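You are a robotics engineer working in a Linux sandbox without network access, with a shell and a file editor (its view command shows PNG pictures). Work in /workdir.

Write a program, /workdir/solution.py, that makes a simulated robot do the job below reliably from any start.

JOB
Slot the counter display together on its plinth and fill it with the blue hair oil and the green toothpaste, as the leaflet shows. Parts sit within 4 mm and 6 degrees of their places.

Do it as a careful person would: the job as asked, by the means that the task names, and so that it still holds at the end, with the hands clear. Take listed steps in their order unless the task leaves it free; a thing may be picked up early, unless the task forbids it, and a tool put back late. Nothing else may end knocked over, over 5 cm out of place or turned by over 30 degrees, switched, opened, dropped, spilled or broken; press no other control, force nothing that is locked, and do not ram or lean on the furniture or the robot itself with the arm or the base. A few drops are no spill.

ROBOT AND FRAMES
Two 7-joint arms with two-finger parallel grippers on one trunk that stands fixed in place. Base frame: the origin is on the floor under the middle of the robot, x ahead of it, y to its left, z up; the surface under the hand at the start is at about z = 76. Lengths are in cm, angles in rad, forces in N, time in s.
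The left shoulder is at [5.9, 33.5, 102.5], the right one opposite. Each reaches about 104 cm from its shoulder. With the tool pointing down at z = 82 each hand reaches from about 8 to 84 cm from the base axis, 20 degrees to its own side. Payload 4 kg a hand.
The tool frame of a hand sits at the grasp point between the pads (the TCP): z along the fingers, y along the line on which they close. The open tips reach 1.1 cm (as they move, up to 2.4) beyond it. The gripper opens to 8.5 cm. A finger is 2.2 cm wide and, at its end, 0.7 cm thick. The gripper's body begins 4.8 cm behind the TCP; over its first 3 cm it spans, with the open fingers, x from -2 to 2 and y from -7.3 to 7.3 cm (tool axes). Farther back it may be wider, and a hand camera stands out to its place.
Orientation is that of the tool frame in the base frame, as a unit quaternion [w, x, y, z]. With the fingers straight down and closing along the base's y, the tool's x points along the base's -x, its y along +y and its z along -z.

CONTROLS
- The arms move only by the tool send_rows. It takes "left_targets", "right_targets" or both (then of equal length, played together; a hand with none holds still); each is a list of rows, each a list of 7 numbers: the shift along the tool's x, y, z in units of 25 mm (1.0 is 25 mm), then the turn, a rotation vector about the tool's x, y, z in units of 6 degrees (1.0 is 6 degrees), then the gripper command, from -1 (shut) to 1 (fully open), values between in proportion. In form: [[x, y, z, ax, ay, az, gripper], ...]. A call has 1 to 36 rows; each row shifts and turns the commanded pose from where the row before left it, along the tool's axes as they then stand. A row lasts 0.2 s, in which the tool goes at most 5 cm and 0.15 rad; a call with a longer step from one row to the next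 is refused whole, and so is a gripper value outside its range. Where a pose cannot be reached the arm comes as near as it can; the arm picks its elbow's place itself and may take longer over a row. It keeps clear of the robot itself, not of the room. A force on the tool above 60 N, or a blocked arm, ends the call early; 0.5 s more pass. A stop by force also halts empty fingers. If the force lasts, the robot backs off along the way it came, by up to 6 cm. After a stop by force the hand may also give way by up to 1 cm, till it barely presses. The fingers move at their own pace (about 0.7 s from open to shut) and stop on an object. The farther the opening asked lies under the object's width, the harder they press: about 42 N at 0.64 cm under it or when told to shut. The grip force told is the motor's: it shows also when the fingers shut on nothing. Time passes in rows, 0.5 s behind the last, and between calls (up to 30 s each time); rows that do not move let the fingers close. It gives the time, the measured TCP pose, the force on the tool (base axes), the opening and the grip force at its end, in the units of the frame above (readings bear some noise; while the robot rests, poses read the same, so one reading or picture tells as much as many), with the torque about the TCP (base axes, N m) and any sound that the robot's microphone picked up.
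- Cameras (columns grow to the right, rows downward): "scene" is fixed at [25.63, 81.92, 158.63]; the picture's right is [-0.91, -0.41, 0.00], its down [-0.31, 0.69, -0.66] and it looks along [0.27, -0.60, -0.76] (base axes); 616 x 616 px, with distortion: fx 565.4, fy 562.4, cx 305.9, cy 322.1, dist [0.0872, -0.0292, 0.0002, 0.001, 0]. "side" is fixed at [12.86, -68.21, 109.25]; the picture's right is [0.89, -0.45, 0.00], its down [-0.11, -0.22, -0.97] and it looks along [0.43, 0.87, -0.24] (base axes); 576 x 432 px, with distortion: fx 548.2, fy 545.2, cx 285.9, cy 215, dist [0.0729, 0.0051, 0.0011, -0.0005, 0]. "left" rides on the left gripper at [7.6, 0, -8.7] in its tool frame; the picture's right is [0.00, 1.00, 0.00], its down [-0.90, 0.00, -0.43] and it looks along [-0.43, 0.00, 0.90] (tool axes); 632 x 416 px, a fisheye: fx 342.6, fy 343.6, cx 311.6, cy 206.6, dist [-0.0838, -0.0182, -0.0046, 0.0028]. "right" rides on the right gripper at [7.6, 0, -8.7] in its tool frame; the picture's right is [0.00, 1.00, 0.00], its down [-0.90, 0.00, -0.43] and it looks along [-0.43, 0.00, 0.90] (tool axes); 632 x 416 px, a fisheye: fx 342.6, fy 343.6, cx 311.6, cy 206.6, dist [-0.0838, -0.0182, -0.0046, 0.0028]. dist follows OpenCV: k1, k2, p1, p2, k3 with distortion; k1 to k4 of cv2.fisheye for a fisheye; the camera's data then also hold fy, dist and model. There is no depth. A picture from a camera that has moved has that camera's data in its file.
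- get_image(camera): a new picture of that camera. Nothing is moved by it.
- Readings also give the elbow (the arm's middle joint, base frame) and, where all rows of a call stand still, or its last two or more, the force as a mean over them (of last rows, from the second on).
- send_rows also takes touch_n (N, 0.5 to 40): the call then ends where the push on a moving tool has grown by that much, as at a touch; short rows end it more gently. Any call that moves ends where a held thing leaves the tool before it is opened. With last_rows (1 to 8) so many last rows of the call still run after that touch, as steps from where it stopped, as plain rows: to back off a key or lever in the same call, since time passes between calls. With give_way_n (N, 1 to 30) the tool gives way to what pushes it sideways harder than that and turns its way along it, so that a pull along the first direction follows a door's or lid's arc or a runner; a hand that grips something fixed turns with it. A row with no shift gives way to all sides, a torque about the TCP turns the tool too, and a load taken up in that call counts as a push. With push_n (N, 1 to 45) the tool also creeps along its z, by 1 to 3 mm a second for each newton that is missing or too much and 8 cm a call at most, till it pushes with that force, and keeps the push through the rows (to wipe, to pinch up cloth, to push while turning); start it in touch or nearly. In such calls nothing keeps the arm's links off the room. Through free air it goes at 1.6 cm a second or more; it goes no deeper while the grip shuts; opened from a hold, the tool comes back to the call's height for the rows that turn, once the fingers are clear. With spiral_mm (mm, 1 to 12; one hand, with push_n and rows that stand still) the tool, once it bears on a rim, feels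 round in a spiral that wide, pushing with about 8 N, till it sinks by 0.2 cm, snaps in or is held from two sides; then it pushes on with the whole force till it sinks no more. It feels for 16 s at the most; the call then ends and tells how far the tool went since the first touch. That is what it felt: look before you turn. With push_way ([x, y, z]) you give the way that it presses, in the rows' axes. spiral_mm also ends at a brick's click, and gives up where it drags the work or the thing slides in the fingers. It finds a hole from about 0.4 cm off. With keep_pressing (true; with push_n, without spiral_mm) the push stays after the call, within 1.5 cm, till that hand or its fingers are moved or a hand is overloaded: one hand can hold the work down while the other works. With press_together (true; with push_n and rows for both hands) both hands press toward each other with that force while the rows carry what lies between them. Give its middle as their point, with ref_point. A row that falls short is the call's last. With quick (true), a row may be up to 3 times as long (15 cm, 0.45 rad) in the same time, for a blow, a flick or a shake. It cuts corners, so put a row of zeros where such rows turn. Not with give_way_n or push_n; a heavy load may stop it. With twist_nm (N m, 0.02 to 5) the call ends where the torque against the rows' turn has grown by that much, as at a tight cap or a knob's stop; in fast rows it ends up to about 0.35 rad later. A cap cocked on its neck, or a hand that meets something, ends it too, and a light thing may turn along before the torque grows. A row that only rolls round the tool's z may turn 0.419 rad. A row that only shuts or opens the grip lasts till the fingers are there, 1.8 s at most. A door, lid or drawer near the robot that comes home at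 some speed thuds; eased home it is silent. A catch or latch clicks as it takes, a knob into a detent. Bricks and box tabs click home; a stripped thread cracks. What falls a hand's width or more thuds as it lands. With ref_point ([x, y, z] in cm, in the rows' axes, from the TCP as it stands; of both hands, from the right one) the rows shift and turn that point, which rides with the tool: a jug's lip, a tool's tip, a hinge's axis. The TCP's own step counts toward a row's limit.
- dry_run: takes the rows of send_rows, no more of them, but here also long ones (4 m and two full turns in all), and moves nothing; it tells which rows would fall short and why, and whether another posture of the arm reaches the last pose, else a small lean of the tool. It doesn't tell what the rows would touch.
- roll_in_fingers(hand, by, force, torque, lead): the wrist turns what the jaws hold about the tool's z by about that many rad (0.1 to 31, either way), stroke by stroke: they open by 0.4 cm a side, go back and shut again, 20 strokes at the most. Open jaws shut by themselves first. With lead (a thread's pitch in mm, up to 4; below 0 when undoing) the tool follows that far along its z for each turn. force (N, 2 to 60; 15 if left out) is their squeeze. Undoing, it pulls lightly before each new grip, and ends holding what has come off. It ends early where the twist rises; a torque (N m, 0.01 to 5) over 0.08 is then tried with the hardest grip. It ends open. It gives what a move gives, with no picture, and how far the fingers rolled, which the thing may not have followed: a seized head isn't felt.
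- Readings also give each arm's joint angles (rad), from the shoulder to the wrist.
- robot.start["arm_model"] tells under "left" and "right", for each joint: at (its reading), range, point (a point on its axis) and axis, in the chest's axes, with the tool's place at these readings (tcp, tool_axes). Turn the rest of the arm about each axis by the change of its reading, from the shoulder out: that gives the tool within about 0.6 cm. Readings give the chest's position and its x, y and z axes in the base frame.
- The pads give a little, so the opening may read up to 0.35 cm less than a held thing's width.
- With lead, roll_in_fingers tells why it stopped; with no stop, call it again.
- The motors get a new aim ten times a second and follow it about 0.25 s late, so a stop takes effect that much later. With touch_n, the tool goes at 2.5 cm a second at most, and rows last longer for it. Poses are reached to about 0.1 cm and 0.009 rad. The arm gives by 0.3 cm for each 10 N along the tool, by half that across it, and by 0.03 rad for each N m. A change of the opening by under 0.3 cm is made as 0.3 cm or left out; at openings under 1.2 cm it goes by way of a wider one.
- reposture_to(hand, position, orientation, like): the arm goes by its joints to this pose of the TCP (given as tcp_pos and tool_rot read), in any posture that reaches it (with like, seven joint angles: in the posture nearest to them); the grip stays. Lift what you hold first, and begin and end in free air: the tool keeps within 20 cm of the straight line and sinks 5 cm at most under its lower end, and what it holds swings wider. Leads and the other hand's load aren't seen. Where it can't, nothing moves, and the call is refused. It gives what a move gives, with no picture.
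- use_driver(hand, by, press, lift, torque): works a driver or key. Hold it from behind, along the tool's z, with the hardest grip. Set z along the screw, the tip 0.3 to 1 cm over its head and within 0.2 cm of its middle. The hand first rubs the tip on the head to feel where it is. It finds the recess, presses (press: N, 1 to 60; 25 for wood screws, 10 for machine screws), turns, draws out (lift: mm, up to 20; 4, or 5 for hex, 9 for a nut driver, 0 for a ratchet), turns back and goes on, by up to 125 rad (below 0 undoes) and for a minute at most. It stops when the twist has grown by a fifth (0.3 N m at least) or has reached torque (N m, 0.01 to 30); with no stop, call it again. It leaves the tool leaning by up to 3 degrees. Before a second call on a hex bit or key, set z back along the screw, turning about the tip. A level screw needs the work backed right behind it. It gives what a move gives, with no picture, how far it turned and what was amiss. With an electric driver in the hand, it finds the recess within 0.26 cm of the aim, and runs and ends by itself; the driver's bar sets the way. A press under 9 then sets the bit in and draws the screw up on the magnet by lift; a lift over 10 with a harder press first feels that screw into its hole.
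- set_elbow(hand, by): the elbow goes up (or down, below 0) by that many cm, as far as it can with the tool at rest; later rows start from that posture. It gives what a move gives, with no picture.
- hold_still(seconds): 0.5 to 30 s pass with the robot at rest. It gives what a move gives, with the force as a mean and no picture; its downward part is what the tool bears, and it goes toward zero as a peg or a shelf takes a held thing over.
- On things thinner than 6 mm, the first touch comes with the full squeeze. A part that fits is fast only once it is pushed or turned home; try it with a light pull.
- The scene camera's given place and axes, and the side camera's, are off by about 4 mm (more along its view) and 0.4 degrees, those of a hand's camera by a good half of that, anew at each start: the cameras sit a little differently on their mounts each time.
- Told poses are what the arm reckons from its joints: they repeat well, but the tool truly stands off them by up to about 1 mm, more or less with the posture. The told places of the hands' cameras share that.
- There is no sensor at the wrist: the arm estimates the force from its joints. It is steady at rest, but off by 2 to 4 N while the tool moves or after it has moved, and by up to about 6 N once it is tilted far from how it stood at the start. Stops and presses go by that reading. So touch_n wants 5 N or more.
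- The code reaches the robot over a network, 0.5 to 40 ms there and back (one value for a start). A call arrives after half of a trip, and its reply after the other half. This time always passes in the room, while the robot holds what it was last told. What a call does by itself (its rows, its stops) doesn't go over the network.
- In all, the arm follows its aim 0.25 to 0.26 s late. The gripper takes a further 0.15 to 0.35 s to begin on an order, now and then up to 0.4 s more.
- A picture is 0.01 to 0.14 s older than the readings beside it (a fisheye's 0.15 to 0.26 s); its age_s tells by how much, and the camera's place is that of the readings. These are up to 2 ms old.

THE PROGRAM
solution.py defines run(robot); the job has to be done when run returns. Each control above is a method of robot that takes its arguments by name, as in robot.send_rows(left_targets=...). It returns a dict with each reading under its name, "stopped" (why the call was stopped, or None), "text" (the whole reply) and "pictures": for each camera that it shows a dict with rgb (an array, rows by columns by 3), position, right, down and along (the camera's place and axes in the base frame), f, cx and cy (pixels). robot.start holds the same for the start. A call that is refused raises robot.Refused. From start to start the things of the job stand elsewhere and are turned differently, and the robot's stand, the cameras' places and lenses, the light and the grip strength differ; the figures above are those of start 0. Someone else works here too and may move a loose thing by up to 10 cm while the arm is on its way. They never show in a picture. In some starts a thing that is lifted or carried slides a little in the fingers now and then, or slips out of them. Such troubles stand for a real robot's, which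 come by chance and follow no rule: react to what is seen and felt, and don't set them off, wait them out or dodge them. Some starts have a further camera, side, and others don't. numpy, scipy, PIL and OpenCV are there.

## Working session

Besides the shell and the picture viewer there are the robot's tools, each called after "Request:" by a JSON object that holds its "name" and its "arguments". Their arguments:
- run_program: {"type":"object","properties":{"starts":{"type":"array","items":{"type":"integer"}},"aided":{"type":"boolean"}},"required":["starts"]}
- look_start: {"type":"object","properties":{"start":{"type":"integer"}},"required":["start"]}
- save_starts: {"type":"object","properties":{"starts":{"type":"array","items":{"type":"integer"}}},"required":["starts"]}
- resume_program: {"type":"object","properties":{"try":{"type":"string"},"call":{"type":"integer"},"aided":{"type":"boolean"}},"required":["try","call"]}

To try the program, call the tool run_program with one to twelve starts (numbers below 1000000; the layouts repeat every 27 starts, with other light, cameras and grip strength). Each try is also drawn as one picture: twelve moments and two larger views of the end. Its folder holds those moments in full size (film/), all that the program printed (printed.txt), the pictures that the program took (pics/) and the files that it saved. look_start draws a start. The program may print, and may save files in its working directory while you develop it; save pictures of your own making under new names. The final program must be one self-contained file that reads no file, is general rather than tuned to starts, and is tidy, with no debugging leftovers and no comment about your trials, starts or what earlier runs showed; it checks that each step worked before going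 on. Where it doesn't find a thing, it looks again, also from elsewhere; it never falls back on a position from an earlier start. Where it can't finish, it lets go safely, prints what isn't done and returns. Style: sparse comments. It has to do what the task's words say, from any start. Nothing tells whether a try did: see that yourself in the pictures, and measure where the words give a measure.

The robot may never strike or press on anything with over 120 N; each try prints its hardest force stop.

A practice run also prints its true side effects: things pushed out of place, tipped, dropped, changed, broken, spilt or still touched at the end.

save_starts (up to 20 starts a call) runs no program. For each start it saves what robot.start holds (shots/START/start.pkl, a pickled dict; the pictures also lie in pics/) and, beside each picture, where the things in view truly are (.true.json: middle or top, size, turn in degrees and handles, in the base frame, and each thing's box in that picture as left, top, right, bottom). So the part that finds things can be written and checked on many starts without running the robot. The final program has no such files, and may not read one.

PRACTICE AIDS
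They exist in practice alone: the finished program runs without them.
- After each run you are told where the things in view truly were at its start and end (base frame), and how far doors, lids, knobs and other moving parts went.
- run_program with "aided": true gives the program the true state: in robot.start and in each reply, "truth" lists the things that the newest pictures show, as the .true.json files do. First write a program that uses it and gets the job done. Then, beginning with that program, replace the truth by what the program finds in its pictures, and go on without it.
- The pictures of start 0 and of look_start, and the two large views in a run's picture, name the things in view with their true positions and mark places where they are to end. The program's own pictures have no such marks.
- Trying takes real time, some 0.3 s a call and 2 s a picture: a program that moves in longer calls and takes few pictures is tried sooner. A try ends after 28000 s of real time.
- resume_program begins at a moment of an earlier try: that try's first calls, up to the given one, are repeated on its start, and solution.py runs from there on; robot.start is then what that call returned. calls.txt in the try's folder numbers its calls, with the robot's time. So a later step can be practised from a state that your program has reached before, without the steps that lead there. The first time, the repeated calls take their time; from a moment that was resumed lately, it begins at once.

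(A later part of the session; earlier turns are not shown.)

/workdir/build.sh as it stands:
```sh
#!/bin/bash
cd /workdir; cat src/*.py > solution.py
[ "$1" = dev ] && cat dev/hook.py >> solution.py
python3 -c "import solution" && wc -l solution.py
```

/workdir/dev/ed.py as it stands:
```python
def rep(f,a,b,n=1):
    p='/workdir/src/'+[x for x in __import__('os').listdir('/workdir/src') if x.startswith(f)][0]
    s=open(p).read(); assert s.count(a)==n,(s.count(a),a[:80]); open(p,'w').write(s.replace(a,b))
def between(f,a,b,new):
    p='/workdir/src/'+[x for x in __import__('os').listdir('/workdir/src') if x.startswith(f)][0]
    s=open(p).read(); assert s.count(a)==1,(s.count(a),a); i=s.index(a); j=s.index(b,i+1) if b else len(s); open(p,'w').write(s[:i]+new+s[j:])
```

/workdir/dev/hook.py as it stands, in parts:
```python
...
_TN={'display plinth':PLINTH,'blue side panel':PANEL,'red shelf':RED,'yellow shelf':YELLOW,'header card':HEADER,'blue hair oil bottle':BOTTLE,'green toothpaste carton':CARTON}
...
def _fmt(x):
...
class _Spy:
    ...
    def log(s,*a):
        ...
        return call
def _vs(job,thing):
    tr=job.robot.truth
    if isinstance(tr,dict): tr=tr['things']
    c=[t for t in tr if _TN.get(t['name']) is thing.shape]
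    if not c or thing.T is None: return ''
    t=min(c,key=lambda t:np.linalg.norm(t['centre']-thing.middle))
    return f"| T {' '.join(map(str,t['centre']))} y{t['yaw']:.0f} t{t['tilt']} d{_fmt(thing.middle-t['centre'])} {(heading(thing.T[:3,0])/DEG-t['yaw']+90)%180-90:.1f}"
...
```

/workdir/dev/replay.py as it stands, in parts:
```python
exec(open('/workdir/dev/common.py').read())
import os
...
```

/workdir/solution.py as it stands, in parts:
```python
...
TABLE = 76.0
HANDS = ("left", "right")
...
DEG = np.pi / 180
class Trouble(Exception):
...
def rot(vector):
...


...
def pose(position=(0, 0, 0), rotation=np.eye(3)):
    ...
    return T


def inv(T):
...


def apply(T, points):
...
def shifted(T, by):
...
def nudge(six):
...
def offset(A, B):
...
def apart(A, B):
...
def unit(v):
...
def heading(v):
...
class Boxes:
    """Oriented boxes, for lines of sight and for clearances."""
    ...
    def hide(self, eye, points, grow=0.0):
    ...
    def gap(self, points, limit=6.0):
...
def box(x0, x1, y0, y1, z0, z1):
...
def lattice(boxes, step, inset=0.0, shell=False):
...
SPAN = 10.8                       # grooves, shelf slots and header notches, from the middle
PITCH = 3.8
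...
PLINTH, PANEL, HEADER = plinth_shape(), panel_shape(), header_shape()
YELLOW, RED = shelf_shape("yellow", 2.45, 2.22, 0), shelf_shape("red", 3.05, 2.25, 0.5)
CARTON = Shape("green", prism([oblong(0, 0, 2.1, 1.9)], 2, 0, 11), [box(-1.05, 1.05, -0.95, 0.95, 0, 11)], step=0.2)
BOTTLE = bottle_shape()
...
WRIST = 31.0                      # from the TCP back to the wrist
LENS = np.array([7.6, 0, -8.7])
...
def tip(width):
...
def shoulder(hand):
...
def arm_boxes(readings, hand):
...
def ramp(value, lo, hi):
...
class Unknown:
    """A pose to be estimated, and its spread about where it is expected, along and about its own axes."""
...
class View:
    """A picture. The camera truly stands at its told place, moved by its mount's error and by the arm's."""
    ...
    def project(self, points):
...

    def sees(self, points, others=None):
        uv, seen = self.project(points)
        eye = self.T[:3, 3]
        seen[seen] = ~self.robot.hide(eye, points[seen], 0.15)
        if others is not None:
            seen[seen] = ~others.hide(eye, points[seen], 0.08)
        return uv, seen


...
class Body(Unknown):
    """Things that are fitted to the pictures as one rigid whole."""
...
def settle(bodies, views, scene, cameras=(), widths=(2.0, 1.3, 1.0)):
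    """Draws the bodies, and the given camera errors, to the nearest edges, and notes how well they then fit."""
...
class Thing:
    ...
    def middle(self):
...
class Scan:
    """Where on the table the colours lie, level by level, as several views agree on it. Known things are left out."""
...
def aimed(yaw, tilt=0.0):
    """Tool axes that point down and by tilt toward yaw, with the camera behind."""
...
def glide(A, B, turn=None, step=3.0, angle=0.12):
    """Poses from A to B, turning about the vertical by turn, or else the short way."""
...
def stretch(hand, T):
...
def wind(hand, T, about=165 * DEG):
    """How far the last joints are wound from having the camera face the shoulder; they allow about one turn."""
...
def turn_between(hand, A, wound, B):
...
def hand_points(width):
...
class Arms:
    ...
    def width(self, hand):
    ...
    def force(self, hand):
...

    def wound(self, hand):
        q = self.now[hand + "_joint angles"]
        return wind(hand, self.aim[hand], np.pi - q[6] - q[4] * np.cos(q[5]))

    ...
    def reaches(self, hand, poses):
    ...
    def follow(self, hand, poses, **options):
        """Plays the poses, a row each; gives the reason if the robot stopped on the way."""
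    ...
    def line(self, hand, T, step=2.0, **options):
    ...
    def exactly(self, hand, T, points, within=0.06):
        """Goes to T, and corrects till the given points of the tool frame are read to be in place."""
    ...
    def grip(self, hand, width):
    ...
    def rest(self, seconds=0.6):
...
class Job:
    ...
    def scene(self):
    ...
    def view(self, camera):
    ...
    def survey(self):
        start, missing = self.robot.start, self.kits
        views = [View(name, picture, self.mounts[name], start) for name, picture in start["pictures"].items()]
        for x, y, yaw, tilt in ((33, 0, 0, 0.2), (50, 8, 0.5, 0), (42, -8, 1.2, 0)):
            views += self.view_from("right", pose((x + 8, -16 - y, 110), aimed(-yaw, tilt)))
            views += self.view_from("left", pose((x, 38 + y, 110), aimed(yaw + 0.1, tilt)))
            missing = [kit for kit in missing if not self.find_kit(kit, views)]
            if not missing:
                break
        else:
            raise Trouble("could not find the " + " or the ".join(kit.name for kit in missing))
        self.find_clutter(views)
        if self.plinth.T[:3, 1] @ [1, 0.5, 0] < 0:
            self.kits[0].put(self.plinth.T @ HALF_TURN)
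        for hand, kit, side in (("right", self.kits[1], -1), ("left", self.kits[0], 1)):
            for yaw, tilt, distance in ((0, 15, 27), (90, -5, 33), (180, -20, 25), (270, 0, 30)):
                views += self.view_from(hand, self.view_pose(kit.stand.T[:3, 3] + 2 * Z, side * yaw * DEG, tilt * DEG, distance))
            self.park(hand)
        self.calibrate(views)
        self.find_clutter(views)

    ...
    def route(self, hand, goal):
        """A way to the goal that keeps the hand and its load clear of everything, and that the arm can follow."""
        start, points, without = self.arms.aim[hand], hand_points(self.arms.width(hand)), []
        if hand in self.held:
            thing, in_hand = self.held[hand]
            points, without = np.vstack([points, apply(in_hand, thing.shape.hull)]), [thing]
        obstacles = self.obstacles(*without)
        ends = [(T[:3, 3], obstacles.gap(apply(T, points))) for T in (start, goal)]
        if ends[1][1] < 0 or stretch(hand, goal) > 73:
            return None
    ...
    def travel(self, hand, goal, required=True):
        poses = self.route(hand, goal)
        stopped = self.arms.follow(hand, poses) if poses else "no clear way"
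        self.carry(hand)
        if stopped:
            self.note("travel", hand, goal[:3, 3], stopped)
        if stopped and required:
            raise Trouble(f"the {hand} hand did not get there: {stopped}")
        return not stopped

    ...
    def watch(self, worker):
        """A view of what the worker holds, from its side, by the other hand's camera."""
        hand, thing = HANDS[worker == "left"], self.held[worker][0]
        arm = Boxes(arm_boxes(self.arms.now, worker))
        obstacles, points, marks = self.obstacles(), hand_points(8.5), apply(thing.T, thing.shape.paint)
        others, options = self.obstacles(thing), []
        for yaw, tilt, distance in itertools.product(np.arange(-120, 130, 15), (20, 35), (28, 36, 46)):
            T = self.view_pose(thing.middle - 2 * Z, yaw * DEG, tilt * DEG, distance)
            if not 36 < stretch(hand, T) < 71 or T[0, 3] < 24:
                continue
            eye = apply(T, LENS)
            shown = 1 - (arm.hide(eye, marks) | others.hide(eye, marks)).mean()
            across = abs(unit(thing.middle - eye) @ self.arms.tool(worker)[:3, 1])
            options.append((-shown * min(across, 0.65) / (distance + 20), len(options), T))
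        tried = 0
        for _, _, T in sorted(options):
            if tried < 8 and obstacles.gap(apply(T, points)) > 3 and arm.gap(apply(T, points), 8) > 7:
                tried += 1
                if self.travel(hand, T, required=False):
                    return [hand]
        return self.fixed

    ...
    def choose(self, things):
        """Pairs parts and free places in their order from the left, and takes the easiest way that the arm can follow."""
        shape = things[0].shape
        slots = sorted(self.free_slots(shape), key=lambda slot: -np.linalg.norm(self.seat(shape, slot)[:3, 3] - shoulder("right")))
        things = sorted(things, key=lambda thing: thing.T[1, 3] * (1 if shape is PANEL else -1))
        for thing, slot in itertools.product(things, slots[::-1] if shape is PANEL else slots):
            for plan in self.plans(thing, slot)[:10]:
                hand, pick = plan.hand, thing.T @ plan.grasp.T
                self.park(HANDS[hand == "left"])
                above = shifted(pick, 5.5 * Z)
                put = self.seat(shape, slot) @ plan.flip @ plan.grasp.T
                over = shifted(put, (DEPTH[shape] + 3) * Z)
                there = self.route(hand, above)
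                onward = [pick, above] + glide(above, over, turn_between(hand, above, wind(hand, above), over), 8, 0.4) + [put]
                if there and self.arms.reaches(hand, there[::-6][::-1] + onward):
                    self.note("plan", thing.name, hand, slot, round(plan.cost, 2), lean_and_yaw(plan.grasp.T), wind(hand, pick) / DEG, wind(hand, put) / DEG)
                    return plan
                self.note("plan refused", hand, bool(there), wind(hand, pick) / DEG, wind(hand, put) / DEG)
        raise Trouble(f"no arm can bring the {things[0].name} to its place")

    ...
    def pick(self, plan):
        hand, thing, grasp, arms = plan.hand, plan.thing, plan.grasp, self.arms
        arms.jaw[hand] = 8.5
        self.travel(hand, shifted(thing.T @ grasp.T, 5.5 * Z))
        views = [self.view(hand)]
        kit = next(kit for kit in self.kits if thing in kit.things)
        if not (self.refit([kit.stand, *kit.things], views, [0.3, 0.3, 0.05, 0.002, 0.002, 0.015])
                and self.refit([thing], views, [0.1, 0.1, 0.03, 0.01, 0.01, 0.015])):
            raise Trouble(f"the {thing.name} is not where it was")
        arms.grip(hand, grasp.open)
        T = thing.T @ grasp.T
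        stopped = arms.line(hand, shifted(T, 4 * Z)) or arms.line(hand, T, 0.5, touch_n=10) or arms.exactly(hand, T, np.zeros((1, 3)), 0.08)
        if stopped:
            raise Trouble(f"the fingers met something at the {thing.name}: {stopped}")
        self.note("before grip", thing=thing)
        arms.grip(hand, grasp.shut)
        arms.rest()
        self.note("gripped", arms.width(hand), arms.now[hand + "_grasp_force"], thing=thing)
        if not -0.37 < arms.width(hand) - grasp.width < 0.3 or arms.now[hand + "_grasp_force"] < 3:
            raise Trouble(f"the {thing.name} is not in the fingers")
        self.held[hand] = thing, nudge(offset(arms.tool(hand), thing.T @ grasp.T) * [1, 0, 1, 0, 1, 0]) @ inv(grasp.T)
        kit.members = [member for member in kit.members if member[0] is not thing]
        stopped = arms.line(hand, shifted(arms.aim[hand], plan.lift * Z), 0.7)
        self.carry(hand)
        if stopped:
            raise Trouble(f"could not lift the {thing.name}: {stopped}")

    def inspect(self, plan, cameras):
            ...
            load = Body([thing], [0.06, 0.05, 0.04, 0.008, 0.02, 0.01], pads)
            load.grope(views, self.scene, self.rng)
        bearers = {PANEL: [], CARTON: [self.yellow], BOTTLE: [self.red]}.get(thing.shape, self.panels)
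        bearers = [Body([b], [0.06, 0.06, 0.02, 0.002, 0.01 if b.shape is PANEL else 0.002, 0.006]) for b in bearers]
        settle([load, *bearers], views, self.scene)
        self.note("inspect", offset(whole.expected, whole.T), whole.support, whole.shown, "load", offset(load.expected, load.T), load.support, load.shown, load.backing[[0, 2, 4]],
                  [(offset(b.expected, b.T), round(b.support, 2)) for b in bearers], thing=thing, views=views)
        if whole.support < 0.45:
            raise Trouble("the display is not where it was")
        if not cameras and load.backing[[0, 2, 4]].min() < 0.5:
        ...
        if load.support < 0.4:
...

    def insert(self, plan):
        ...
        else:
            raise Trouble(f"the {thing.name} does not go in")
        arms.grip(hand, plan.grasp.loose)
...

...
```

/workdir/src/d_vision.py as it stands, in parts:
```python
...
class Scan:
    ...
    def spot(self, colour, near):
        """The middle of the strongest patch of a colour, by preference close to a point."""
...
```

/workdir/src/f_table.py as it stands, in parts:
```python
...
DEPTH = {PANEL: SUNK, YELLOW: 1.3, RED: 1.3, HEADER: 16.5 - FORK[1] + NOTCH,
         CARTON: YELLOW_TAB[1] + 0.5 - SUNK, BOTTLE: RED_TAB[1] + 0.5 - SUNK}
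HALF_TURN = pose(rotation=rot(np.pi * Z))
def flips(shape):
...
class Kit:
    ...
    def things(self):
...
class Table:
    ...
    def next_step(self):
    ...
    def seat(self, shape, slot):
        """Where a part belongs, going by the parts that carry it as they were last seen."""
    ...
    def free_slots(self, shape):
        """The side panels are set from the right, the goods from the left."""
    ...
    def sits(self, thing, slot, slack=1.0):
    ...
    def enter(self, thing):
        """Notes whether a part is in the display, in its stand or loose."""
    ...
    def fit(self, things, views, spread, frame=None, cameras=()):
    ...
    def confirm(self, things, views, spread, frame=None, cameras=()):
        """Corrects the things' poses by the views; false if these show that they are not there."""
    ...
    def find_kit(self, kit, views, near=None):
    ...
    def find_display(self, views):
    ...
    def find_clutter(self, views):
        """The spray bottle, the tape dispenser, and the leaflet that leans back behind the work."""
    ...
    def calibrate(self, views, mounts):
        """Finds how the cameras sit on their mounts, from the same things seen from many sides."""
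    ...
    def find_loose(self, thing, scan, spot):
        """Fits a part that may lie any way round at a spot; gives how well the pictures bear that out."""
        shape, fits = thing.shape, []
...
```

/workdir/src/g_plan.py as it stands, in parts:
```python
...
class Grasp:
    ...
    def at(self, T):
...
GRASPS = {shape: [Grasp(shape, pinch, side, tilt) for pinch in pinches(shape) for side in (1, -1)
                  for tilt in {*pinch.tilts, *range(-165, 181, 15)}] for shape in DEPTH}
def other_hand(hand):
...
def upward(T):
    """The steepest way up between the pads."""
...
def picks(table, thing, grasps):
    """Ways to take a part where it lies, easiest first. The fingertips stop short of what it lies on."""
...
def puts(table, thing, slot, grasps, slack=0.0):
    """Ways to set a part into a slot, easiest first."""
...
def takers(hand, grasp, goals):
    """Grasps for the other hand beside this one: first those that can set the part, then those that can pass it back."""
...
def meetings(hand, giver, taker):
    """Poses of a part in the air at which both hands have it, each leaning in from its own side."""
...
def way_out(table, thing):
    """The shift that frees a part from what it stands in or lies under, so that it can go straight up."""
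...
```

```bash
cd /workdir && cat > src/h_job.py <<'E'


# ---------------------------------------------------------------- getting about and looking

Hold = namedtuple("Hold", "hand thing grasp")
PARKED = {"left": pose((36, 48, 110), aimed(0.8)), "right": pose((36, -36, 110), aimed(-0.5))}


def view_pose(target, yaw, tilt, distance):
    R = aimed(yaw * DEG, tilt * DEG)
    return pose(target - R @ (LENS + distance * np.array([-0.28, 0, 0.96])), R)


class Worker:
    def __init__(self, robot):
        self.robot, self.arms, self.table, self.hold = robot, Arms(robot), Table(), None
        self.fixed = [name for name in robot.start["pictures"] if name not in HANDS]
        self.mounts = {name: Unknown(np.eye(4), np.repeat([0.25, 0.005], 3)) for name in HANDS}
        self.mounts.update({name: Unknown(np.eye(4), [0.5, 0.5, 1, 0.009, 0.009, 0.009]) for name in self.fixed})

    def carry(self):
        if self.hold:
            hand, thing, grasp = self.hold
            thing.T = self.arms.tool(hand) @ inv(grasp.T)
            if not self.arms.holds(hand):
                self.hold = None
                self.arms.jaw[hand] = grasp.open
                self.arms.line(hand, shifted(self.arms.aim[hand], 6 * Z), 1.0)
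                raise Trouble(f"the {thing.name} slipped out of the fingers", thing)

    def route(self, hand, goal):
        """A way to the goal that keeps the hand and its load clear of everything, and that the arm can follow."""
        arms, without = self.arms, []
        start = arms.aim[hand]
        points = np.vstack([hand_points(width) for width in {round(arms.width(hand), 1), round(max(arms.width(hand), arms.jaw[hand]), 1)}])
        if self.hold and self.hold.hand == hand:
            points, without = np.vstack([points, apply(inv(self.hold.grasp.T), self.hold.thing.shape.hull)]), [self.hold.thing]
        obstacles = self.table.obstacles(*without, also=arm_boxes(arms.now, other_hand(hand)))
        ends = [(T[:3, 3], obstacles.gap(apply(T, points))) for T in (start, goal)]
        if ends[1][1] < 0 or stretch(hand, goal) > 73.1:
            return None

        def clear(T):
            wanted = min(2.5, *(gap - 0.3 + 0.15 * max(np.linalg.norm(T[:2, 3] - p[:2]) - 0.5, 0) for p, gap in ends))
            return stretch(hand, T) < 73.3 and obstacles.gap(apply(T, points), 2.6) >= wanted

        def raised(T, z):
            T = shifted(T, max(z - T[2, 3], 0) * Z)
            inward = unit((shoulder(hand) - apply(T, -WRIST * Z)) * [1, 1, 0])
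            return shifted(T, 1.2 * max(stretch(hand, T) - 72.3, 0) * inward)

        turn = turn_between(hand, start, arms.wound(hand), goal)
        top = max(start[2, 3], goal[2, 3])
        for turn in (turn, turn - np.copysign(2 * np.pi, turn)):
            refused = 0
            for z in (0, *(top + np.array([0, 3, 6, 9, 13, 17, 22, 28]))):
                a, b = (raised(start, z), raised(goal, z)) if z else (start, goal)
                if refused < 2 and all(map(clear, glide(a, b, turn, 1.5) + glide(start, a, step=1.5) + glide(b, goal, step=1.5))):
                    poses = glide(start, a, step=2) + glide(a, b, turn) + glide(b, goal, step=2)
                    if arms.reaches(hand, poses):
                        return poses
                    refused += 1
        return None

    def travel(self, hand, goal):
        poses = self.route(hand, goal)
        stopped = self.arms.follow(hand, poses) if poses else "no clear way"
        note("travel", hand, goal[:3, 3], stopped) if stopped else None
        self.carry()
        return not stopped

    def park(self, hand):
        if apart(self.arms.tool(hand), PARKED[hand])[0] > 2:
            self.travel(hand, PARKED[hand])

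    def views(self, *cameras):
        self.arms.rest()
        self.carry()
        return [View(name, self.robot.get_image(camera=name)["pictures"][name], self.mounts[name], self.arms.now) for name in cameras]

    def open_wide(self, hand, goal):
        """Goes there with the fingers out of the camera's way, if there is room for that."""
        for self.arms.jaw[hand] in (8.5, self.arms.jaw[hand], 2.5):
            if self.travel(hand, goal):
                return True
        self.arms.jaw[hand] = self.arms.width(hand)
        return False

    def view_from(self, hand, T):
        return self.views(hand) if self.open_wide(hand, T) else []

    def viewpoints(self, hands, target, tilts, distances):
        obstacles = self.table.obstacles()
        for hand, yaw, tilt, distance in itertools.product(hands, range(-180, 180, 15), tilts, distances):
            T = view_pose(target, yaw, tilt, distance)
            if 36 < stretch(hand, T) < 71 and T[0, 3] > 24 and obstacles.gap(apply(T, hand_points(8.5)), 3.1) > 3:
                yield hand, T, apply(T, LENS)

    def look_at(self, target, views):
        """One more view of the target, from where little hides it and it has not been seen yet."""
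        sights = [unit(target - view.T[:3, 3]) for view in views if view.close_to(target)]
        obstacles, marks, options = self.table.obstacles(), target + lattice([box(-4, 4, -4, 4, 0, 2)], 2), []
        for hand, T, eye in self.viewpoints(HANDS, target, (-12, 5, 20), (31,)):
            fresh = min([0.7] + [np.linalg.norm(unit(target - eye) - sight) for sight in sights])
            effort = abs(wind(hand, T) - self.arms.wound(hand)) + apart(self.arms.aim[hand], T)[0] / 25
            options.append((0.03 * effort - fresh * (1.2 - obstacles.hide(eye, marks).mean()), hand, T))
        for _, hand, T in sorted(options, key=lambda option: option[0])[:30:2]:
            self.park(other_hand(hand))
            if self.open_wide(hand, T):
                return self.views(hand)
        return []

    def watch(self):
        """Sets the free hand's camera to see the held part from its side; gives the cameras to use."""
        worker, thing, _ = self.hold
        arm, others = Boxes(arm_boxes(self.arms.now, worker)), self.table.obstacles(thing)
        marks, options = apply(thing.T, thing.shape.hull), []
        for hand, T, eye in self.viewpoints([other_hand(worker)], thing.middle - 2 * Z, (20, 35), (28, 36, 46)):
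            shown = 1 - (arm.hide(eye, marks) | others.hide(eye, marks)).mean()
            across = abs(unit(thing.middle - eye) @ self.arms.tool(worker)[:3, 1])
            if arm.gap(apply(T, hand_points(8.5)), 8) > 7:
                options.append((shown * min(across, 0.65) * 50 / (np.linalg.norm(thing.middle - eye) + 20), hand, T))
        for worth, hand, T in sorted(options, key=lambda option: -option[0])[:8]:
            if self.travel(hand, T):
                note("watch", worth)
                return [hand] + self.fixed * int(worth < 0.25)
        return self.fixed

    def survey(self):
        table, start = self.table, self.robot.start
        views, missing = [View(name, picture, self.mounts[name], start) for name, picture in start["pictures"].items()], table.kits
        for x, y, yaw, tilt in ((33, 0, 0, 0.2), (50, 8, 0.5, 0), (42, -8, 1.2, 0)):
            views += self.view_from("right", pose((x + 8, -16 - y, 110), aimed(-yaw, tilt)))
            views += self.view_from("left", pose((x, 38 + y, 110), aimed(yaw + 0.1, tilt)))
            missing = [kit for kit in missing if not table.find_kit(kit, views)]
            if not missing:
                break
        else:
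            raise Trouble("could not find the " + " or the ".join(kit.name for kit in missing))
        table.find_clutter(views)
        if table.plinth.T[:3, 1] @ [1, 0.5, 0] < 0:
            table.kits[0].put(table.plinth.T @ HALF_TURN)
        for hand, kit, side in (("right", table.kits[1], -1), ("left", table.kits[0], 1)):
            for yaw, tilt, distance in ((0, 15, 27), (90, -5, 33), (180, -20, 25), (270, 0, 30)):
                views += self.view_from(hand, view_pose(kit.stand.T[:3, 3] + 2 * Z, side * yaw, tilt, distance))
            self.park(hand)
        table.calibrate(views, self.mounts.values())
        table.find_clutter(views)

    def locate(self, thing, views):
        """Looks for a part from side after side, first close to where it was."""
        table, before, near = self.table, thing.T, thing.middle
        target = np.r_[near[:2], TABLE + 3]
        elsewhere = sorted((np.array([x, y, TABLE + 6]) for x in (42, 62) for y in (-25, 0, 25, 50)), key=lambda p: np.linalg.norm(p - near))
        thing.T, looks = None, 0
        table.enter(thing)
        while elsewhere and looks < 5:
            views += self.look_at(target, views)
            if sum(view.close_to(target) for view in views) < 2:
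                views += self.look_at(target, views)
            scan = Scan(views, table.scene + table.clutter)
            target = scan.spot(thing.shape.colour, near)
            note("spot", target)
            if target is None:
                target = elsewhere.pop(0)
                continue
            looks += 1
            if looks > 1 and table.find_loose(thing, scan, target) > 0.73 - 0.045 * looks:
                table.enter(thing)
                return
            thing.T = None
        thing.T = before
        raise Trouble(f"could not find the {thing.name}", thing)

    def review(self, views):
        """Checks the display and each part in it."""
        table = self.table
        for _ in range(3 - sum(view.close_to(table.plinth.middle + 4 * Z) for view in views)):
            views += self.look_at(table.plinth.middle + 4 * Z, views)
        if not (table.confirm(table.display, views, [0.25, 0.25, 0.06, 0.002, 0.002, 0.012]) or table.find_display(views)):
            raise Trouble("could not find the display", table.plinth)
        for thing in list(table.placed)[::-1]:
            loaded = any(thing in table.bearers(other.shape) for other in table.placed)
            if not (loaded or table.confirm([thing], views, [0.1, 0.1, 0.05, 0.01, 0.01, 0.01]) and table.sits(thing, table.placed[thing])):
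                self.locate(thing, views)


# ---------------------------------------------------------------- the job

FIRM = np.array([0.06, 0.07, 0.04, 0.012, 0.015, 0.012])      # a part's spread in the tool frame
SLID = np.array([0.4, 0.07, 0.4, 0.012, 0.08, 0.012])


class Job(Worker):
    def plans(self, thing):
        """Ways to take a part, each with a way to set it; then those after which the other hand has to take over."""
        table, grasps = self.table, GRASPS[thing.shape]
        slots, direct = table.free_slots(thing.shape), picks(table, thing, [grasp for grasp in grasps if grasp.seats])
        for slot in slots:
            goals = puts(table, thing, slot, dict.fromkeys(pick.grasp for pick in direct))
            yield [(pick.cost + put.cost + 0.15 * abs(wind(pick.hand, pick.T) - wind(pick.hand, put.T)), pick, put)
                   for pick in direct for put in goals if pick[1:3] == put[1:3]]
        goals = puts(table, thing, slots[0], grasps)
        yield [(pick.cost + 2 * relay, pick, None) for pick in picks(table, thing, grasps)[:50]
               for relay, _ in itertools.islice(takers(pick.hand, pick.grasp, goals), 1)]

    def choose(self, things, vary):
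        table = self.table
        side = 1 if things[0].shape is PANEL else -1
        for thing in sorted(things, key=lambda thing: (thing in table.homes[thing][0].members, side * thing.T[1, 3])):
            for plans in self.plans(thing):
                for cost, pick, put in sorted(plans, key=lambda plan: plan[0] + vary * table.rng.random())[:8]:
                    hand, above = pick.hand, shifted(pick.T, 5.5 * upward(pick.T))
                    self.park(other_hand(hand))
                    onward = [pick.T, above]
                    if put:
                        over = shifted(put.T, (DEPTH[thing.shape] + 3) * Z)
                        onward += glide(above, over, turn_between(hand, above, wind(hand, above), over), 8, 0.4) + [put.T]
                    self.arms.jaw[hand] = pick.grasp.open
                    there = self.route(hand, above)
                    note("plan", thing.name, hand, put and put.slot, cost, pick.grasp.contact, pick.grasp.T[:3, 2], wind(hand, pick.T) / DEG, bool(there))
                    if there and self.arms.reaches(hand, there[::-6][::-1] + onward):
                        return thing, pick
        raise Trouble(f"no arm can bring the {things[0].name} to its place", things[0])

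    def take(self, hand, thing, grasp, way):
        """Closes a hand on a part, coming from that way; gives the grasp as it turned out."""
        arms, T = self.arms, thing.T @ grasp.T
        arms.grip(hand, grasp.open)
        stopped = (arms.line(hand, shifted(T, 4 * way)) or arms.line(hand, T, 0.5, touch_n=10)
                   or arms.exactly(hand, T, np.zeros((1, 3)), 0.08))
        note("before grip", stopped, offset(T, arms.tool(hand)), thing=thing)
        if not stopped or apart(arms.tool(hand), T)[0] < 0.35:
            arms.grip(hand, grasp.shut)
            arms.rest()
            note("gripped", arms.width(hand), arms.now[hand + "_grasp_force"], arms.force(hand), thing=thing)
            if arms.holds(hand) and -0.37 < arms.width(hand) - grasp.width < 0.3:
                return grasp.at(grasp.T @ nudge(offset(T, arms.tool(hand)) * [1, 0, 1, 0, 1, 0]))
            arms.grip(hand, grasp.open)
        arms.line(hand, shifted(T, 5.5 * way), 1.0)
        raise Trouble(f"the fingers did not get hold of the {thing.name}", None if self.hold else thing)

    def fetch(self, things, vary):
        table, arms = self.table, self.arms
        thing, (_, hand, grasp, T, *_) = self.choose(things, vary)
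        if not self.open_wide(hand, shifted(T, 5.5 * upward(T))):
            raise Trouble(f"the {hand} hand did not get to the {thing.name}", thing)
        views, kit = self.views(hand), table.homes[thing][0]
        at_home = thing in kit.members
        if not (table.confirm(kit.things if at_home else [thing], views, [0.3, 0.3, 0.05, 0.002, 0.002, 0.015], pose(thing.middle))
                and table.confirm([thing], views, [0.1, 0.1, 0.02, 0.01, 0.01, 0.015], pose(thing.middle))):
            raise Trouble(f"the {thing.name} is not where it was", thing)
        self.hold = Hold(hand, thing, self.take(hand, thing, grasp, upward(T)))
        kit.members.pop(thing, None)
        start, out = arms.aim[hand], 0 * Z if at_home else way_out(table, thing)
        note("way out", out) if not at_home else None
        free = shifted(start, out)
        stopped = arms.follow(hand, glide(start, free, step=0.7) + glide(free, shifted(free, 4 * Z), step=0.7), touch_n=20)
        self.carry()
        if stopped and apart(arms.tool(hand), free)[0] < 3.2:
            arms.line(hand, start, 0.7)
            self.release()
            raise Trouble(f"could not lift the {thing.name}", thing)

    def release(self):
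        (hand, _, grasp), self.hold = self.hold, None
        self.arms.grip(hand, grasp.loose)
        self.arms.line(hand, shifted(self.arms.aim[hand], 5.5 * upward(self.arms.aim[hand])), 0.8)

    def measure_load(self, views, spread):
        """Finds the part in the fingers; with a narrow spread, false if it has slid farther."""
        hand, thing, grasp = self.hold
        tool = self.arms.tool(hand)
        pads = tool @ pose((0, 0, tip(grasp.width) - 1.2))
        load = self.table.fit([thing], views, spread, pads)
        note("load", offset(pads, load.T), load.support, load.shown, load.backing[::2], thing=thing, views=views)
        if spread is FIRM:
            if load.shown > 20 and (load.backing[::2].min() < 0.4 or (np.abs(offset(pads, load.T)) > 3 * FIRM).any()):
                load.put(pads)
                return False
        elif load.backing[::2].min() < 0.62:
            fits = [load]
            for x, z, angle in itertools.product((-0.8, 0.8), (-0.8, 0.8), np.arange(-36, 37, 12) * DEG):
                load.put(pads @ nudge(np.array([x, 0, z, 0, angle, 0])))
                fits.append(self.table.fit([thing], views, spread, load.T))
            load.put(pads)
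            fits[0] = self.table.fit([thing], views, spread, pads)
            load = max(fits, key=lambda fit: fit.backing[::2].mean() * ramp(fit.shown, 0, 60) + 0.05 * (fit is fits[0]))
            load.put(load.T)
            note("load wide", offset(pads, load.T), load.support, load.shown, load.backing[::2], thing=thing, views=views)
            if load.backing[::2].mean() < 0.45:
                raise Trouble(f"lost sight of the {thing.name} in the fingers", thing)
        self.hold = Hold(hand, thing, grasp.at(inv(thing.T) @ tool))
        return True

    def inspect(self, cameras):
        """Measures the display and the held part, as the working hand sees them; gives the further cameras that it took."""
        table = self.table
        views = self.views(self.hold.hand, *cameras)
        sags = [view.sag for view in views[1:]]
        for sag in sags:
            sag.spread = sag.spread * 2
        if not table.confirm(table.display, views, [0.25, 0.25, 0.06, 0.002, 0.002, 0.012], cameras=sags):
            if not table.find_display(views[:1] + self.views(*{*self.fixed, *(cameras or self.watch())})):
                raise Trouble("the display is not where it was", table.plinth)
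        if not self.measure_load(views, SLID if cameras else FIRM):
            return self.inspect(self.watch())
        bearers = [Body([b], [0.06, 0.06, 0.02, 0.002, 0.01 if b.shape is PANEL else 0.002, 0.006]) for b in table.bearers(self.hold.thing.shape)]
        if bearers:
            settle(bearers, views, table.scene)
            note("bearers", [(offset(b.expected, b.T), b.support) for b in bearers])
        return cameras

    def insert(self, slot, flip):
        table, arms = self.table, self.arms
        hand, thing, _ = self.hold
        shape, depth = thing.shape, DEPTH[thing.shape]

        def tool_at(height, aside=0):
            return shifted(table.seat(shape, slot), height * Z + aside) @ flip @ self.hold.grasp.T

        aside = -table.plinth.T[:3, 1] * {YELLOW: 1.8, RED: 1.0}.get(shape, 0)
        obstacles, planned = table.obstacles(thing), tool_at(0)
        hull = apply(table.seat(shape, slot), shape.hull) + aside
        heights = sorted(depth + np.array([3, 4.5, 6.5, 8.5]), key=lambda h: -obstacles.gap(hull + h * Z, 1.95))
        if not any(self.travel(hand, tool_at(height, aside)) for height in heights):
            raise Trouble(f"the {hand} hand did not get to the display")
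        cameras = self.inspect(self.watch() if shape in (PANEL, HEADER) else [])
        for attempt, (x, y) in enumerate([(0, 0), (0, 0), (0, 1), (0, -1), (1, 0), (-1, 0), (1, 1), (-1, -1), (1, -1), (-1, 1)]):
            distance, angle = apart(planned, tool_at(0))
            if distance > 1.2 or angle > 5 * DEG:
                return
            aside = table.plinth.T[:3, :2] @ (x, y) * 0.16
            level = tool_at(depth + 0.7, aside)
            arms.follow(hand, glide(arms.aim[hand], shifted(level, max(arms.aim[hand][2, 3] - level[2, 3] - 1.5, 0) * Z), step=1))
            arms.line(hand, level, 0.5, touch_n=10)
            cameras = self.inspect(cameras or (self.watch() if attempt else []))
            foot = apply(inv(self.hold.grasp.T), [shape.lo, shape.hi * [1, 1, 0]])
            arms.exactly(hand, tool_at(depth + 0.3, aside), foot)
            self.carry()
            note("entry", attempt, offset(table.seat(shape, slot) @ flip, thing.T), arms.force(hand), thing=thing)
            top = arms.aim[hand]
            way = [shifted(top, -d * Z) for d in np.r_[np.arange(0.12, 0.9, 0.12), np.arange(1, depth, 0.3), depth + np.arange(0.1, 0.45, 0.1)]]
            stopped = arms.follow(hand, way, touch_n=7)
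            self.carry()
            note("down", stopped, arms.tool(hand)[2, 3] - tool_at(0)[2, 3], arms.force(hand), thing=thing)
            if arms.tool(hand)[2, 3] < tool_at(0.5)[2, 3]:
                cameras = self.inspect(cameras)
                note("seated?", offset(table.seat(shape, slot) @ flip, thing.T))
                if table.sits(thing, slot, 1.15):
                    return self.leave(slot, cameras)
            arms.line(hand, shifted(top, 0.4 * Z), 0.5)
        raise Trouble(f"the {thing.name} does not go in", thing)

    def leave(self, slot, cameras):
        table = self.table
        hand, thing, _ = self.hold
        self.release()
        thing.T = pose((*thing.T[:2, 3], table.seat(thing.shape, slot)[2, 3]), rot(heading(thing.T[:3, 0]) * Z))
        table.placed[thing] = slot
        if not (table.confirm([thing], self.views(hand, *cameras), [0.07, 0.07, 0.02, 0.003, 0.005, 0.008]) and table.sits(thing, slot)):
            raise Trouble(f"the {thing.name} did not stay in its place", thing)
        note("PLACED", thing.name, slot, thing=thing)

    def hand_over(self, goals):
        table, arms = self.table, self.arms
        giver, thing, grasp = self.hold
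        hand, obstacles = other_hand(giver), table.obstacles(thing)
        for _, taker in itertools.islice(takers(giver, grasp, goals), 8):
            options = []
            for T in meetings(giver, grasp, taker):
                poses = {giver: T @ grasp.T, hand: T @ taker.T @ pose(-6 * Z)}
                points = np.vstack([apply(T, thing.shape.hull), *(apply(P, hand_points(8.5)) for P in poses.values())])
                if all(P[2, 2] < -0.3 and 34 < stretch(h, P) < 71 for h, P in poses.items()) and obstacles.gap(points) > 3:
                    options.append((T[2, 3] * 0 + len(options) / 10 + sum(3 * ramp(abs(wind(h, P) - 165 * DEG), 150 * DEG, 180 * DEG) for h, P in poses.items()), poses))
            for _, poses in sorted(options, key=lambda option: option[0])[:6]:
                self.park(hand)
                turn = turn_between(hand, arms.aim[hand], arms.wound(hand), poses[hand])
                if not arms.reaches(hand, glide(arms.aim[hand], poses[hand], turn) + [poses[hand] @ pose(6 * Z)]):
                    continue
                note("meet", hand, taker.contact, taker.T[:3, 2], taker.seats, poses[giver][:3, 3], poses[giver][:3, 2], poses[hand][:3, 2])
                if self.travel(giver, poses[giver]) and self.open_wide(hand, poses[hand]):
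                    views = self.views(hand, giver, *self.fixed)
                    self.measure_load(views, SLID * [1, 1, 1, 4, 1, 4])
                    table.confirm([thing], views, np.repeat([0.1, 0.01], 3), pose(thing.middle), [view.sag for view in views[1:]])
                    self.hold = Hold(hand, thing, self.take(hand, thing, taker, -(thing.T @ taker.T)[:3, 2]))
                    arms.grip(giver, grasp.open)
                    arms.line(giver, arms.aim[giver] @ pose(-7 * Z), 1.0)
                    return self.park(giver)
        raise Trouble(f"the hands cannot pass the {thing.name} on", thing)

    def deliver(self):
        """Sets the held part into the display, or passes it to the other hand if this grasp cannot."""
        table, arms = self.table, self.arms
        hand, thing, grasp = self.hold
        slots = table.free_slots(thing.shape)
        for slot in slots:
            for put in sorted(puts(table, thing, slot, [grasp], 0.2), key=lambda put: put.cost + 0.15 * abs(wind(hand, put.T) - arms.wound(hand))):
                over = shifted(put.T, (DEPTH[thing.shape] + 3) * Z)
                way = glide(arms.aim[hand], over, turn_between(hand, arms.aim[hand], arms.wound(hand), over))
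                if put.hand == hand and arms.reaches(hand, way + [put.T]):
                    return self.insert(slot, put.flip)
        self.hand_over(puts(table, thing, slots[0], GRASPS[thing.shape]))

    def set_down(self):
        """Puts the held part back into its stand, or else down on the freest spot of the table."""
        table, arms = self.table, self.arms
        hand, thing, grasp = self.hold
        kit, place = table.homes[thing]
        hull, obstacles = apply(thing.T, thing.shape.hull), table.obstacles(thing)
        spots = table.rng.dirichlet([0.5] * len(table.kits), 200) @ [k.stand.T[:3, 3] for k in table.kits]
        shifts = sorted(spots - [*thing.middle[:2], hull[:, 2].min()], key=lambda shift: -obstacles.gap(hull + shift + 2 * Z))
        goals = [kit.stand.T @ place @ flip @ grasp.T for flip in flips(thing.shape) if grasp.seats]
        self.park(other_hand(hand))
        any(self.travel(hand, shifted(goal, 5 * Z)) for goal in goals + [shifted(arms.aim[hand], shift) for shift in shifts[:30:3]])
        height = apply(thing.T, thing.shape.hull)[:, 2].min() - TABLE
        arms.line(hand, shifted(arms.aim[hand], -(height + 0.3) * Z), 0.25, touch_n=6)
        self.carry()
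        self.release()

    def recover(self, thing):
        table = self.table
        doubts = [thing]
        if self.hold:
            doubts.append(self.hold.thing)
            self.set_down()
        for hand in HANDS:
            self.park(hand)
        views = self.views(*self.fixed)
        for thing in set(doubts) - {table.plinth}:
            self.locate(thing, views)
        self.review(views)

    def work(self):
        table, doubt, spent = self.table, None, np.zeros(len(self.table.parts) + 1)
        self.survey()
        while spent.max() < 30:
            spent[len(table.placed)] += 1
            try:
                if doubt:
                    self.recover(doubt)
                    doubt = None
                elif self.hold:
                    self.deliver()
                elif table.next_step():
                    self.fetch(table.next_step(), 0.1 * max(spent[len(table.placed)] - 8, 0))
                else:
                    self.recover(table.plinth)
                    if not table.next_step():
                        return
            except (Trouble, self.robot.Refused) as trouble:
                note("TROUBLE", trouble)
                spent[len(table.placed)] += 2
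                doubt = getattr(trouble, "thing", None) or doubt
        raise Trouble("too many setbacks")

    def finish(self):
        try:
            if self.hold:
                self.set_down()
        except Trouble as trouble:
            print(trouble)
        for hand in HANDS:
            self.park(hand)


def run(robot):
    job = Job(robot)
    try:
        job.work()
    except Trouble as trouble:
        missing = [thing.name for thing in job.table.parts if thing not in job.table.placed]
        print(f"Stopped: {trouble}. Not in place: {', '.join(missing) or 'nothing'}.")
    job.finish()
E
cat > /tmp/e.py <<'E'
exec(open('/workdir/dev/ed.py').read())
rep('h','T[2, 3] * 0 + len(options)','len(options)')
rep('e','''    def wound(self, hand):''','''    def holds(self, hand):
        return self.now[hand + "_grasp_force"] > 1.5 and self.width(hand) > 0.2

    def wound(self, hand):''')
rep('d','''    def sees(self, points, others=None):''','''    def close_to(self, point):
        return np.linalg.norm(point - self.T[:3, 3]) < 45 and self.project(point)[1]

    def sees(self, points, others=None):''')
s=open('dev/hook.py').read()
s=s[:s.index('def _vs(')]+'''_J=[None]
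def _true(thing):
    tr=_J[0].robot.truth
    if isinstance(tr,dict): tr=tr['things']
    c=[t for t in tr if _TN.get(t['name']) is thing.shape]
    return min(c,key=lambda t:np.linalg.norm(t['centre']-thing.middle)) if c and thing.T is not None else None
def _vs(thing):
    t=_true(thing)
    if not t: return ''
    return f"| T {' '.join(map(str,t['centre']))} y{t['yaw']:.0f} t{t['tilt']} d{_fmt(thing.middle-t['centre'])} {(heading(thing.T[:3,0])/DEG-t['yaw']+90)%180-90:.1f}"+(f" myt{np.arccos(thing.T[2,2])/DEG:.0f}" if t['tilt']>6 else '')
def note(*a,thing=None,views=None):
    job=_J[0]; job.robot.log(*a,_vs(thing) if thing else ''); tb=job.table
    if a[0]=='calibrated':
        for t in (tb.plinth,tb.panels[0],tb.red,tb.header,tb.cartons[0]): job.robot.log('  ',t.name,_vs(t))
    if a[0]=='TROUBLE': print(f'{job.robot.n}:',str(a[1])[:90])
    if a[0] in ('loose','TROUBLE') and 'Replay' not in type(job.robot.r).__name__:
        _pk.dump(dict(T=[t.T for t in tb.scene],clutter=[(t.shape.boxes,t.T) for t in tb.clutter],placed={tb.scene.index(t):s for t,s in tb.placed.items()},
            mounts={n:m.T for n,m in job.mounts.items()},thing=tb.scene.index(thing) if thing else None,spot=a[1] if a[0]=='loose' else None,
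            views=[v.n for v in views or []],hold=job.hold and (job.hold.hand,tb.scene.index(job.hold.thing),job.hold.grasp.T)),open(f'state_{job.robot.n}.pkl','wb'))
        _pk.dump(job.robot.calls,open('calls.pkl','wb'))
    if 'Replay' in type(job.robot.r).__name__: job.robot.r.on_note(job,job.robot.n,a,thing,views)
_vi=View.__init__
def _view_init(s,*a): _vi(s,*a); s.n=(len(_J[0].robot.calls)-1 if _J[0] else 0,s.name)
View.__init__=_view_init
_ji=Job.__init__
def _job_init(s,robot):
    _ji(s,robot); _J[0]=s
    rng=np.random.default_rng(int(abs(robot.start['left_tcp_pos'][0])*1000+abs(robot.start['pictures']['left']['cx'])*10)+_SEED); follow=s.arms.follow
    todo={t for t in s.table.parts if rng.random()<_DROP.get(t.name.split()[0],0)}
    def dropping(hand,poses,**k):
        if s.hold and s.hold.hand==hand and s.hold.thing in todo and len(poses)>10 and not k:
            todo.discard(s.hold.thing); n=int(rng.integers(1,len(poses)-2)); follow(hand,poses[:n]); jaw=s.arms.jaw[hand]
            s.arms.jaw[hand]=s.hold.grasp.open; follow(hand,poses[n:n+4]); s.arms.grip(hand,jaw); s.arms.rest(); robot.log('FORCED DROP',s.hold.thing.name,n,len(poses)); return 'dropped'
        return follow(hand,poses,**k)
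    s.arms.follow=dropping
Job.__init__=_job_init
def _final():
    job=_J[0]; tb=job.table; p=_true(tb.plinth)
    if not p: return
    P=pose((*p['centre'][:2],TABLE),rot(p['yaw']*DEG*Z))
    if P[:3,0]@tb.plinth.T[:3,0]<0: P=P@HALF_TURN
    out=[]
    for t,slot in tb.placed.items():
        x,y,z={PANEL:(slot*SPAN,0,.6),YELLOW:(0,1.7,7.3),RED:(0,-3.4,5.3),CARTON:(slot*PITCH,1.7,2.2),BOTTLE:(slot*PITCH,-3.4,2.2),HEADER:(0,5.1,13.1)}[t.shape]
        q=_true(t); out.append((np.linalg.norm(apply(P,np.array([x,y,z])+t.shape.middle)-q['centre']),np.hypot((q['yaw']-p['yaw']+90)%180-90,q['tilt'])))
    job.robot.log('FINAL',out); print('placed',len(out),'worst',_fmt(np.max(out,0)) if out else '')
_run=run
def run(robot):
    spy=_Spy(robot)
    try:
        _run(spy); _final()
    except Exception:
        spy.log(_tb.format_exc()); print('CRASH',_tb.format_exc()[-200:])
    finally:
        spy.log('END real',_tm.time()-spy.t0,'cpu',_tm.process_time())
        if 'Replay' not in type(robot).__name__: _pk.dump(spy.calls,open('calls.pkl','wb'))
'''
open('dev/hook.py','w').write(s)
open('build.sh','w').write('''#!/bin/bash
# ./build.sh            final build (note lines stripped)
# ./build.sh dev [DROPS] [SEED]  e.g. ./build.sh dev "dict(side=.5,yellow=1,red=1,toothpaste=.4,hair=.4,header=1)"
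cd /workdir
if [ "$1" = dev ]; then cat src/*.py dev/hook.py > solution.py; echo "_DROP=${2:-dict()}; _SEED=${3:-0}" >> solution.py
else cat src/*.py | grep -vE '^ *note\\(' > solution.py; fi
python3 -c "import solution" && wc -l solution.py
''')
s=open('dev/common.py').read()
s=s.replace("NAMES=","def note(*a,**k): pass\nNAMES=",1); open('dev/common.py','w').write(s)
E
python3 /tmp/e.py; ./build.sh dev; python3 -m pyflakes solution.py 2>&1 | head
```

```text
python3.13: No module named pyflakesTraceback (most recent call last):
  File "<string>", line 1, in <module>
    import solution
  File "/workdir/solution.py", line 264, in <module>
    PLINTH, PANEL, HEADER = plinth_shape(), panel_shape(), header_shape()
                            ~~~~~~~~~~~~^^
  File "/workdir/solution.py", line 216, in plinth_shape
    return Shape("wood", edges, [box(-12.5, 12.5, -7.5, 7.5, 0, PLINTH_TOP)],
                 [box(-10, 10, -7.3, 7.3, PLINTH_TOP, PLINTH_TOP)], step=0.4)
  File "/workdir/solution.py", line 198, in __init__
    for name, patch in (patches or {colour: boxes}).items()}
                       ^^^^^^^^^^^^^^^^^^^^^^^^^^^^^^^^^^
AttributeError: 'list' object has no attribute 'items'
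```

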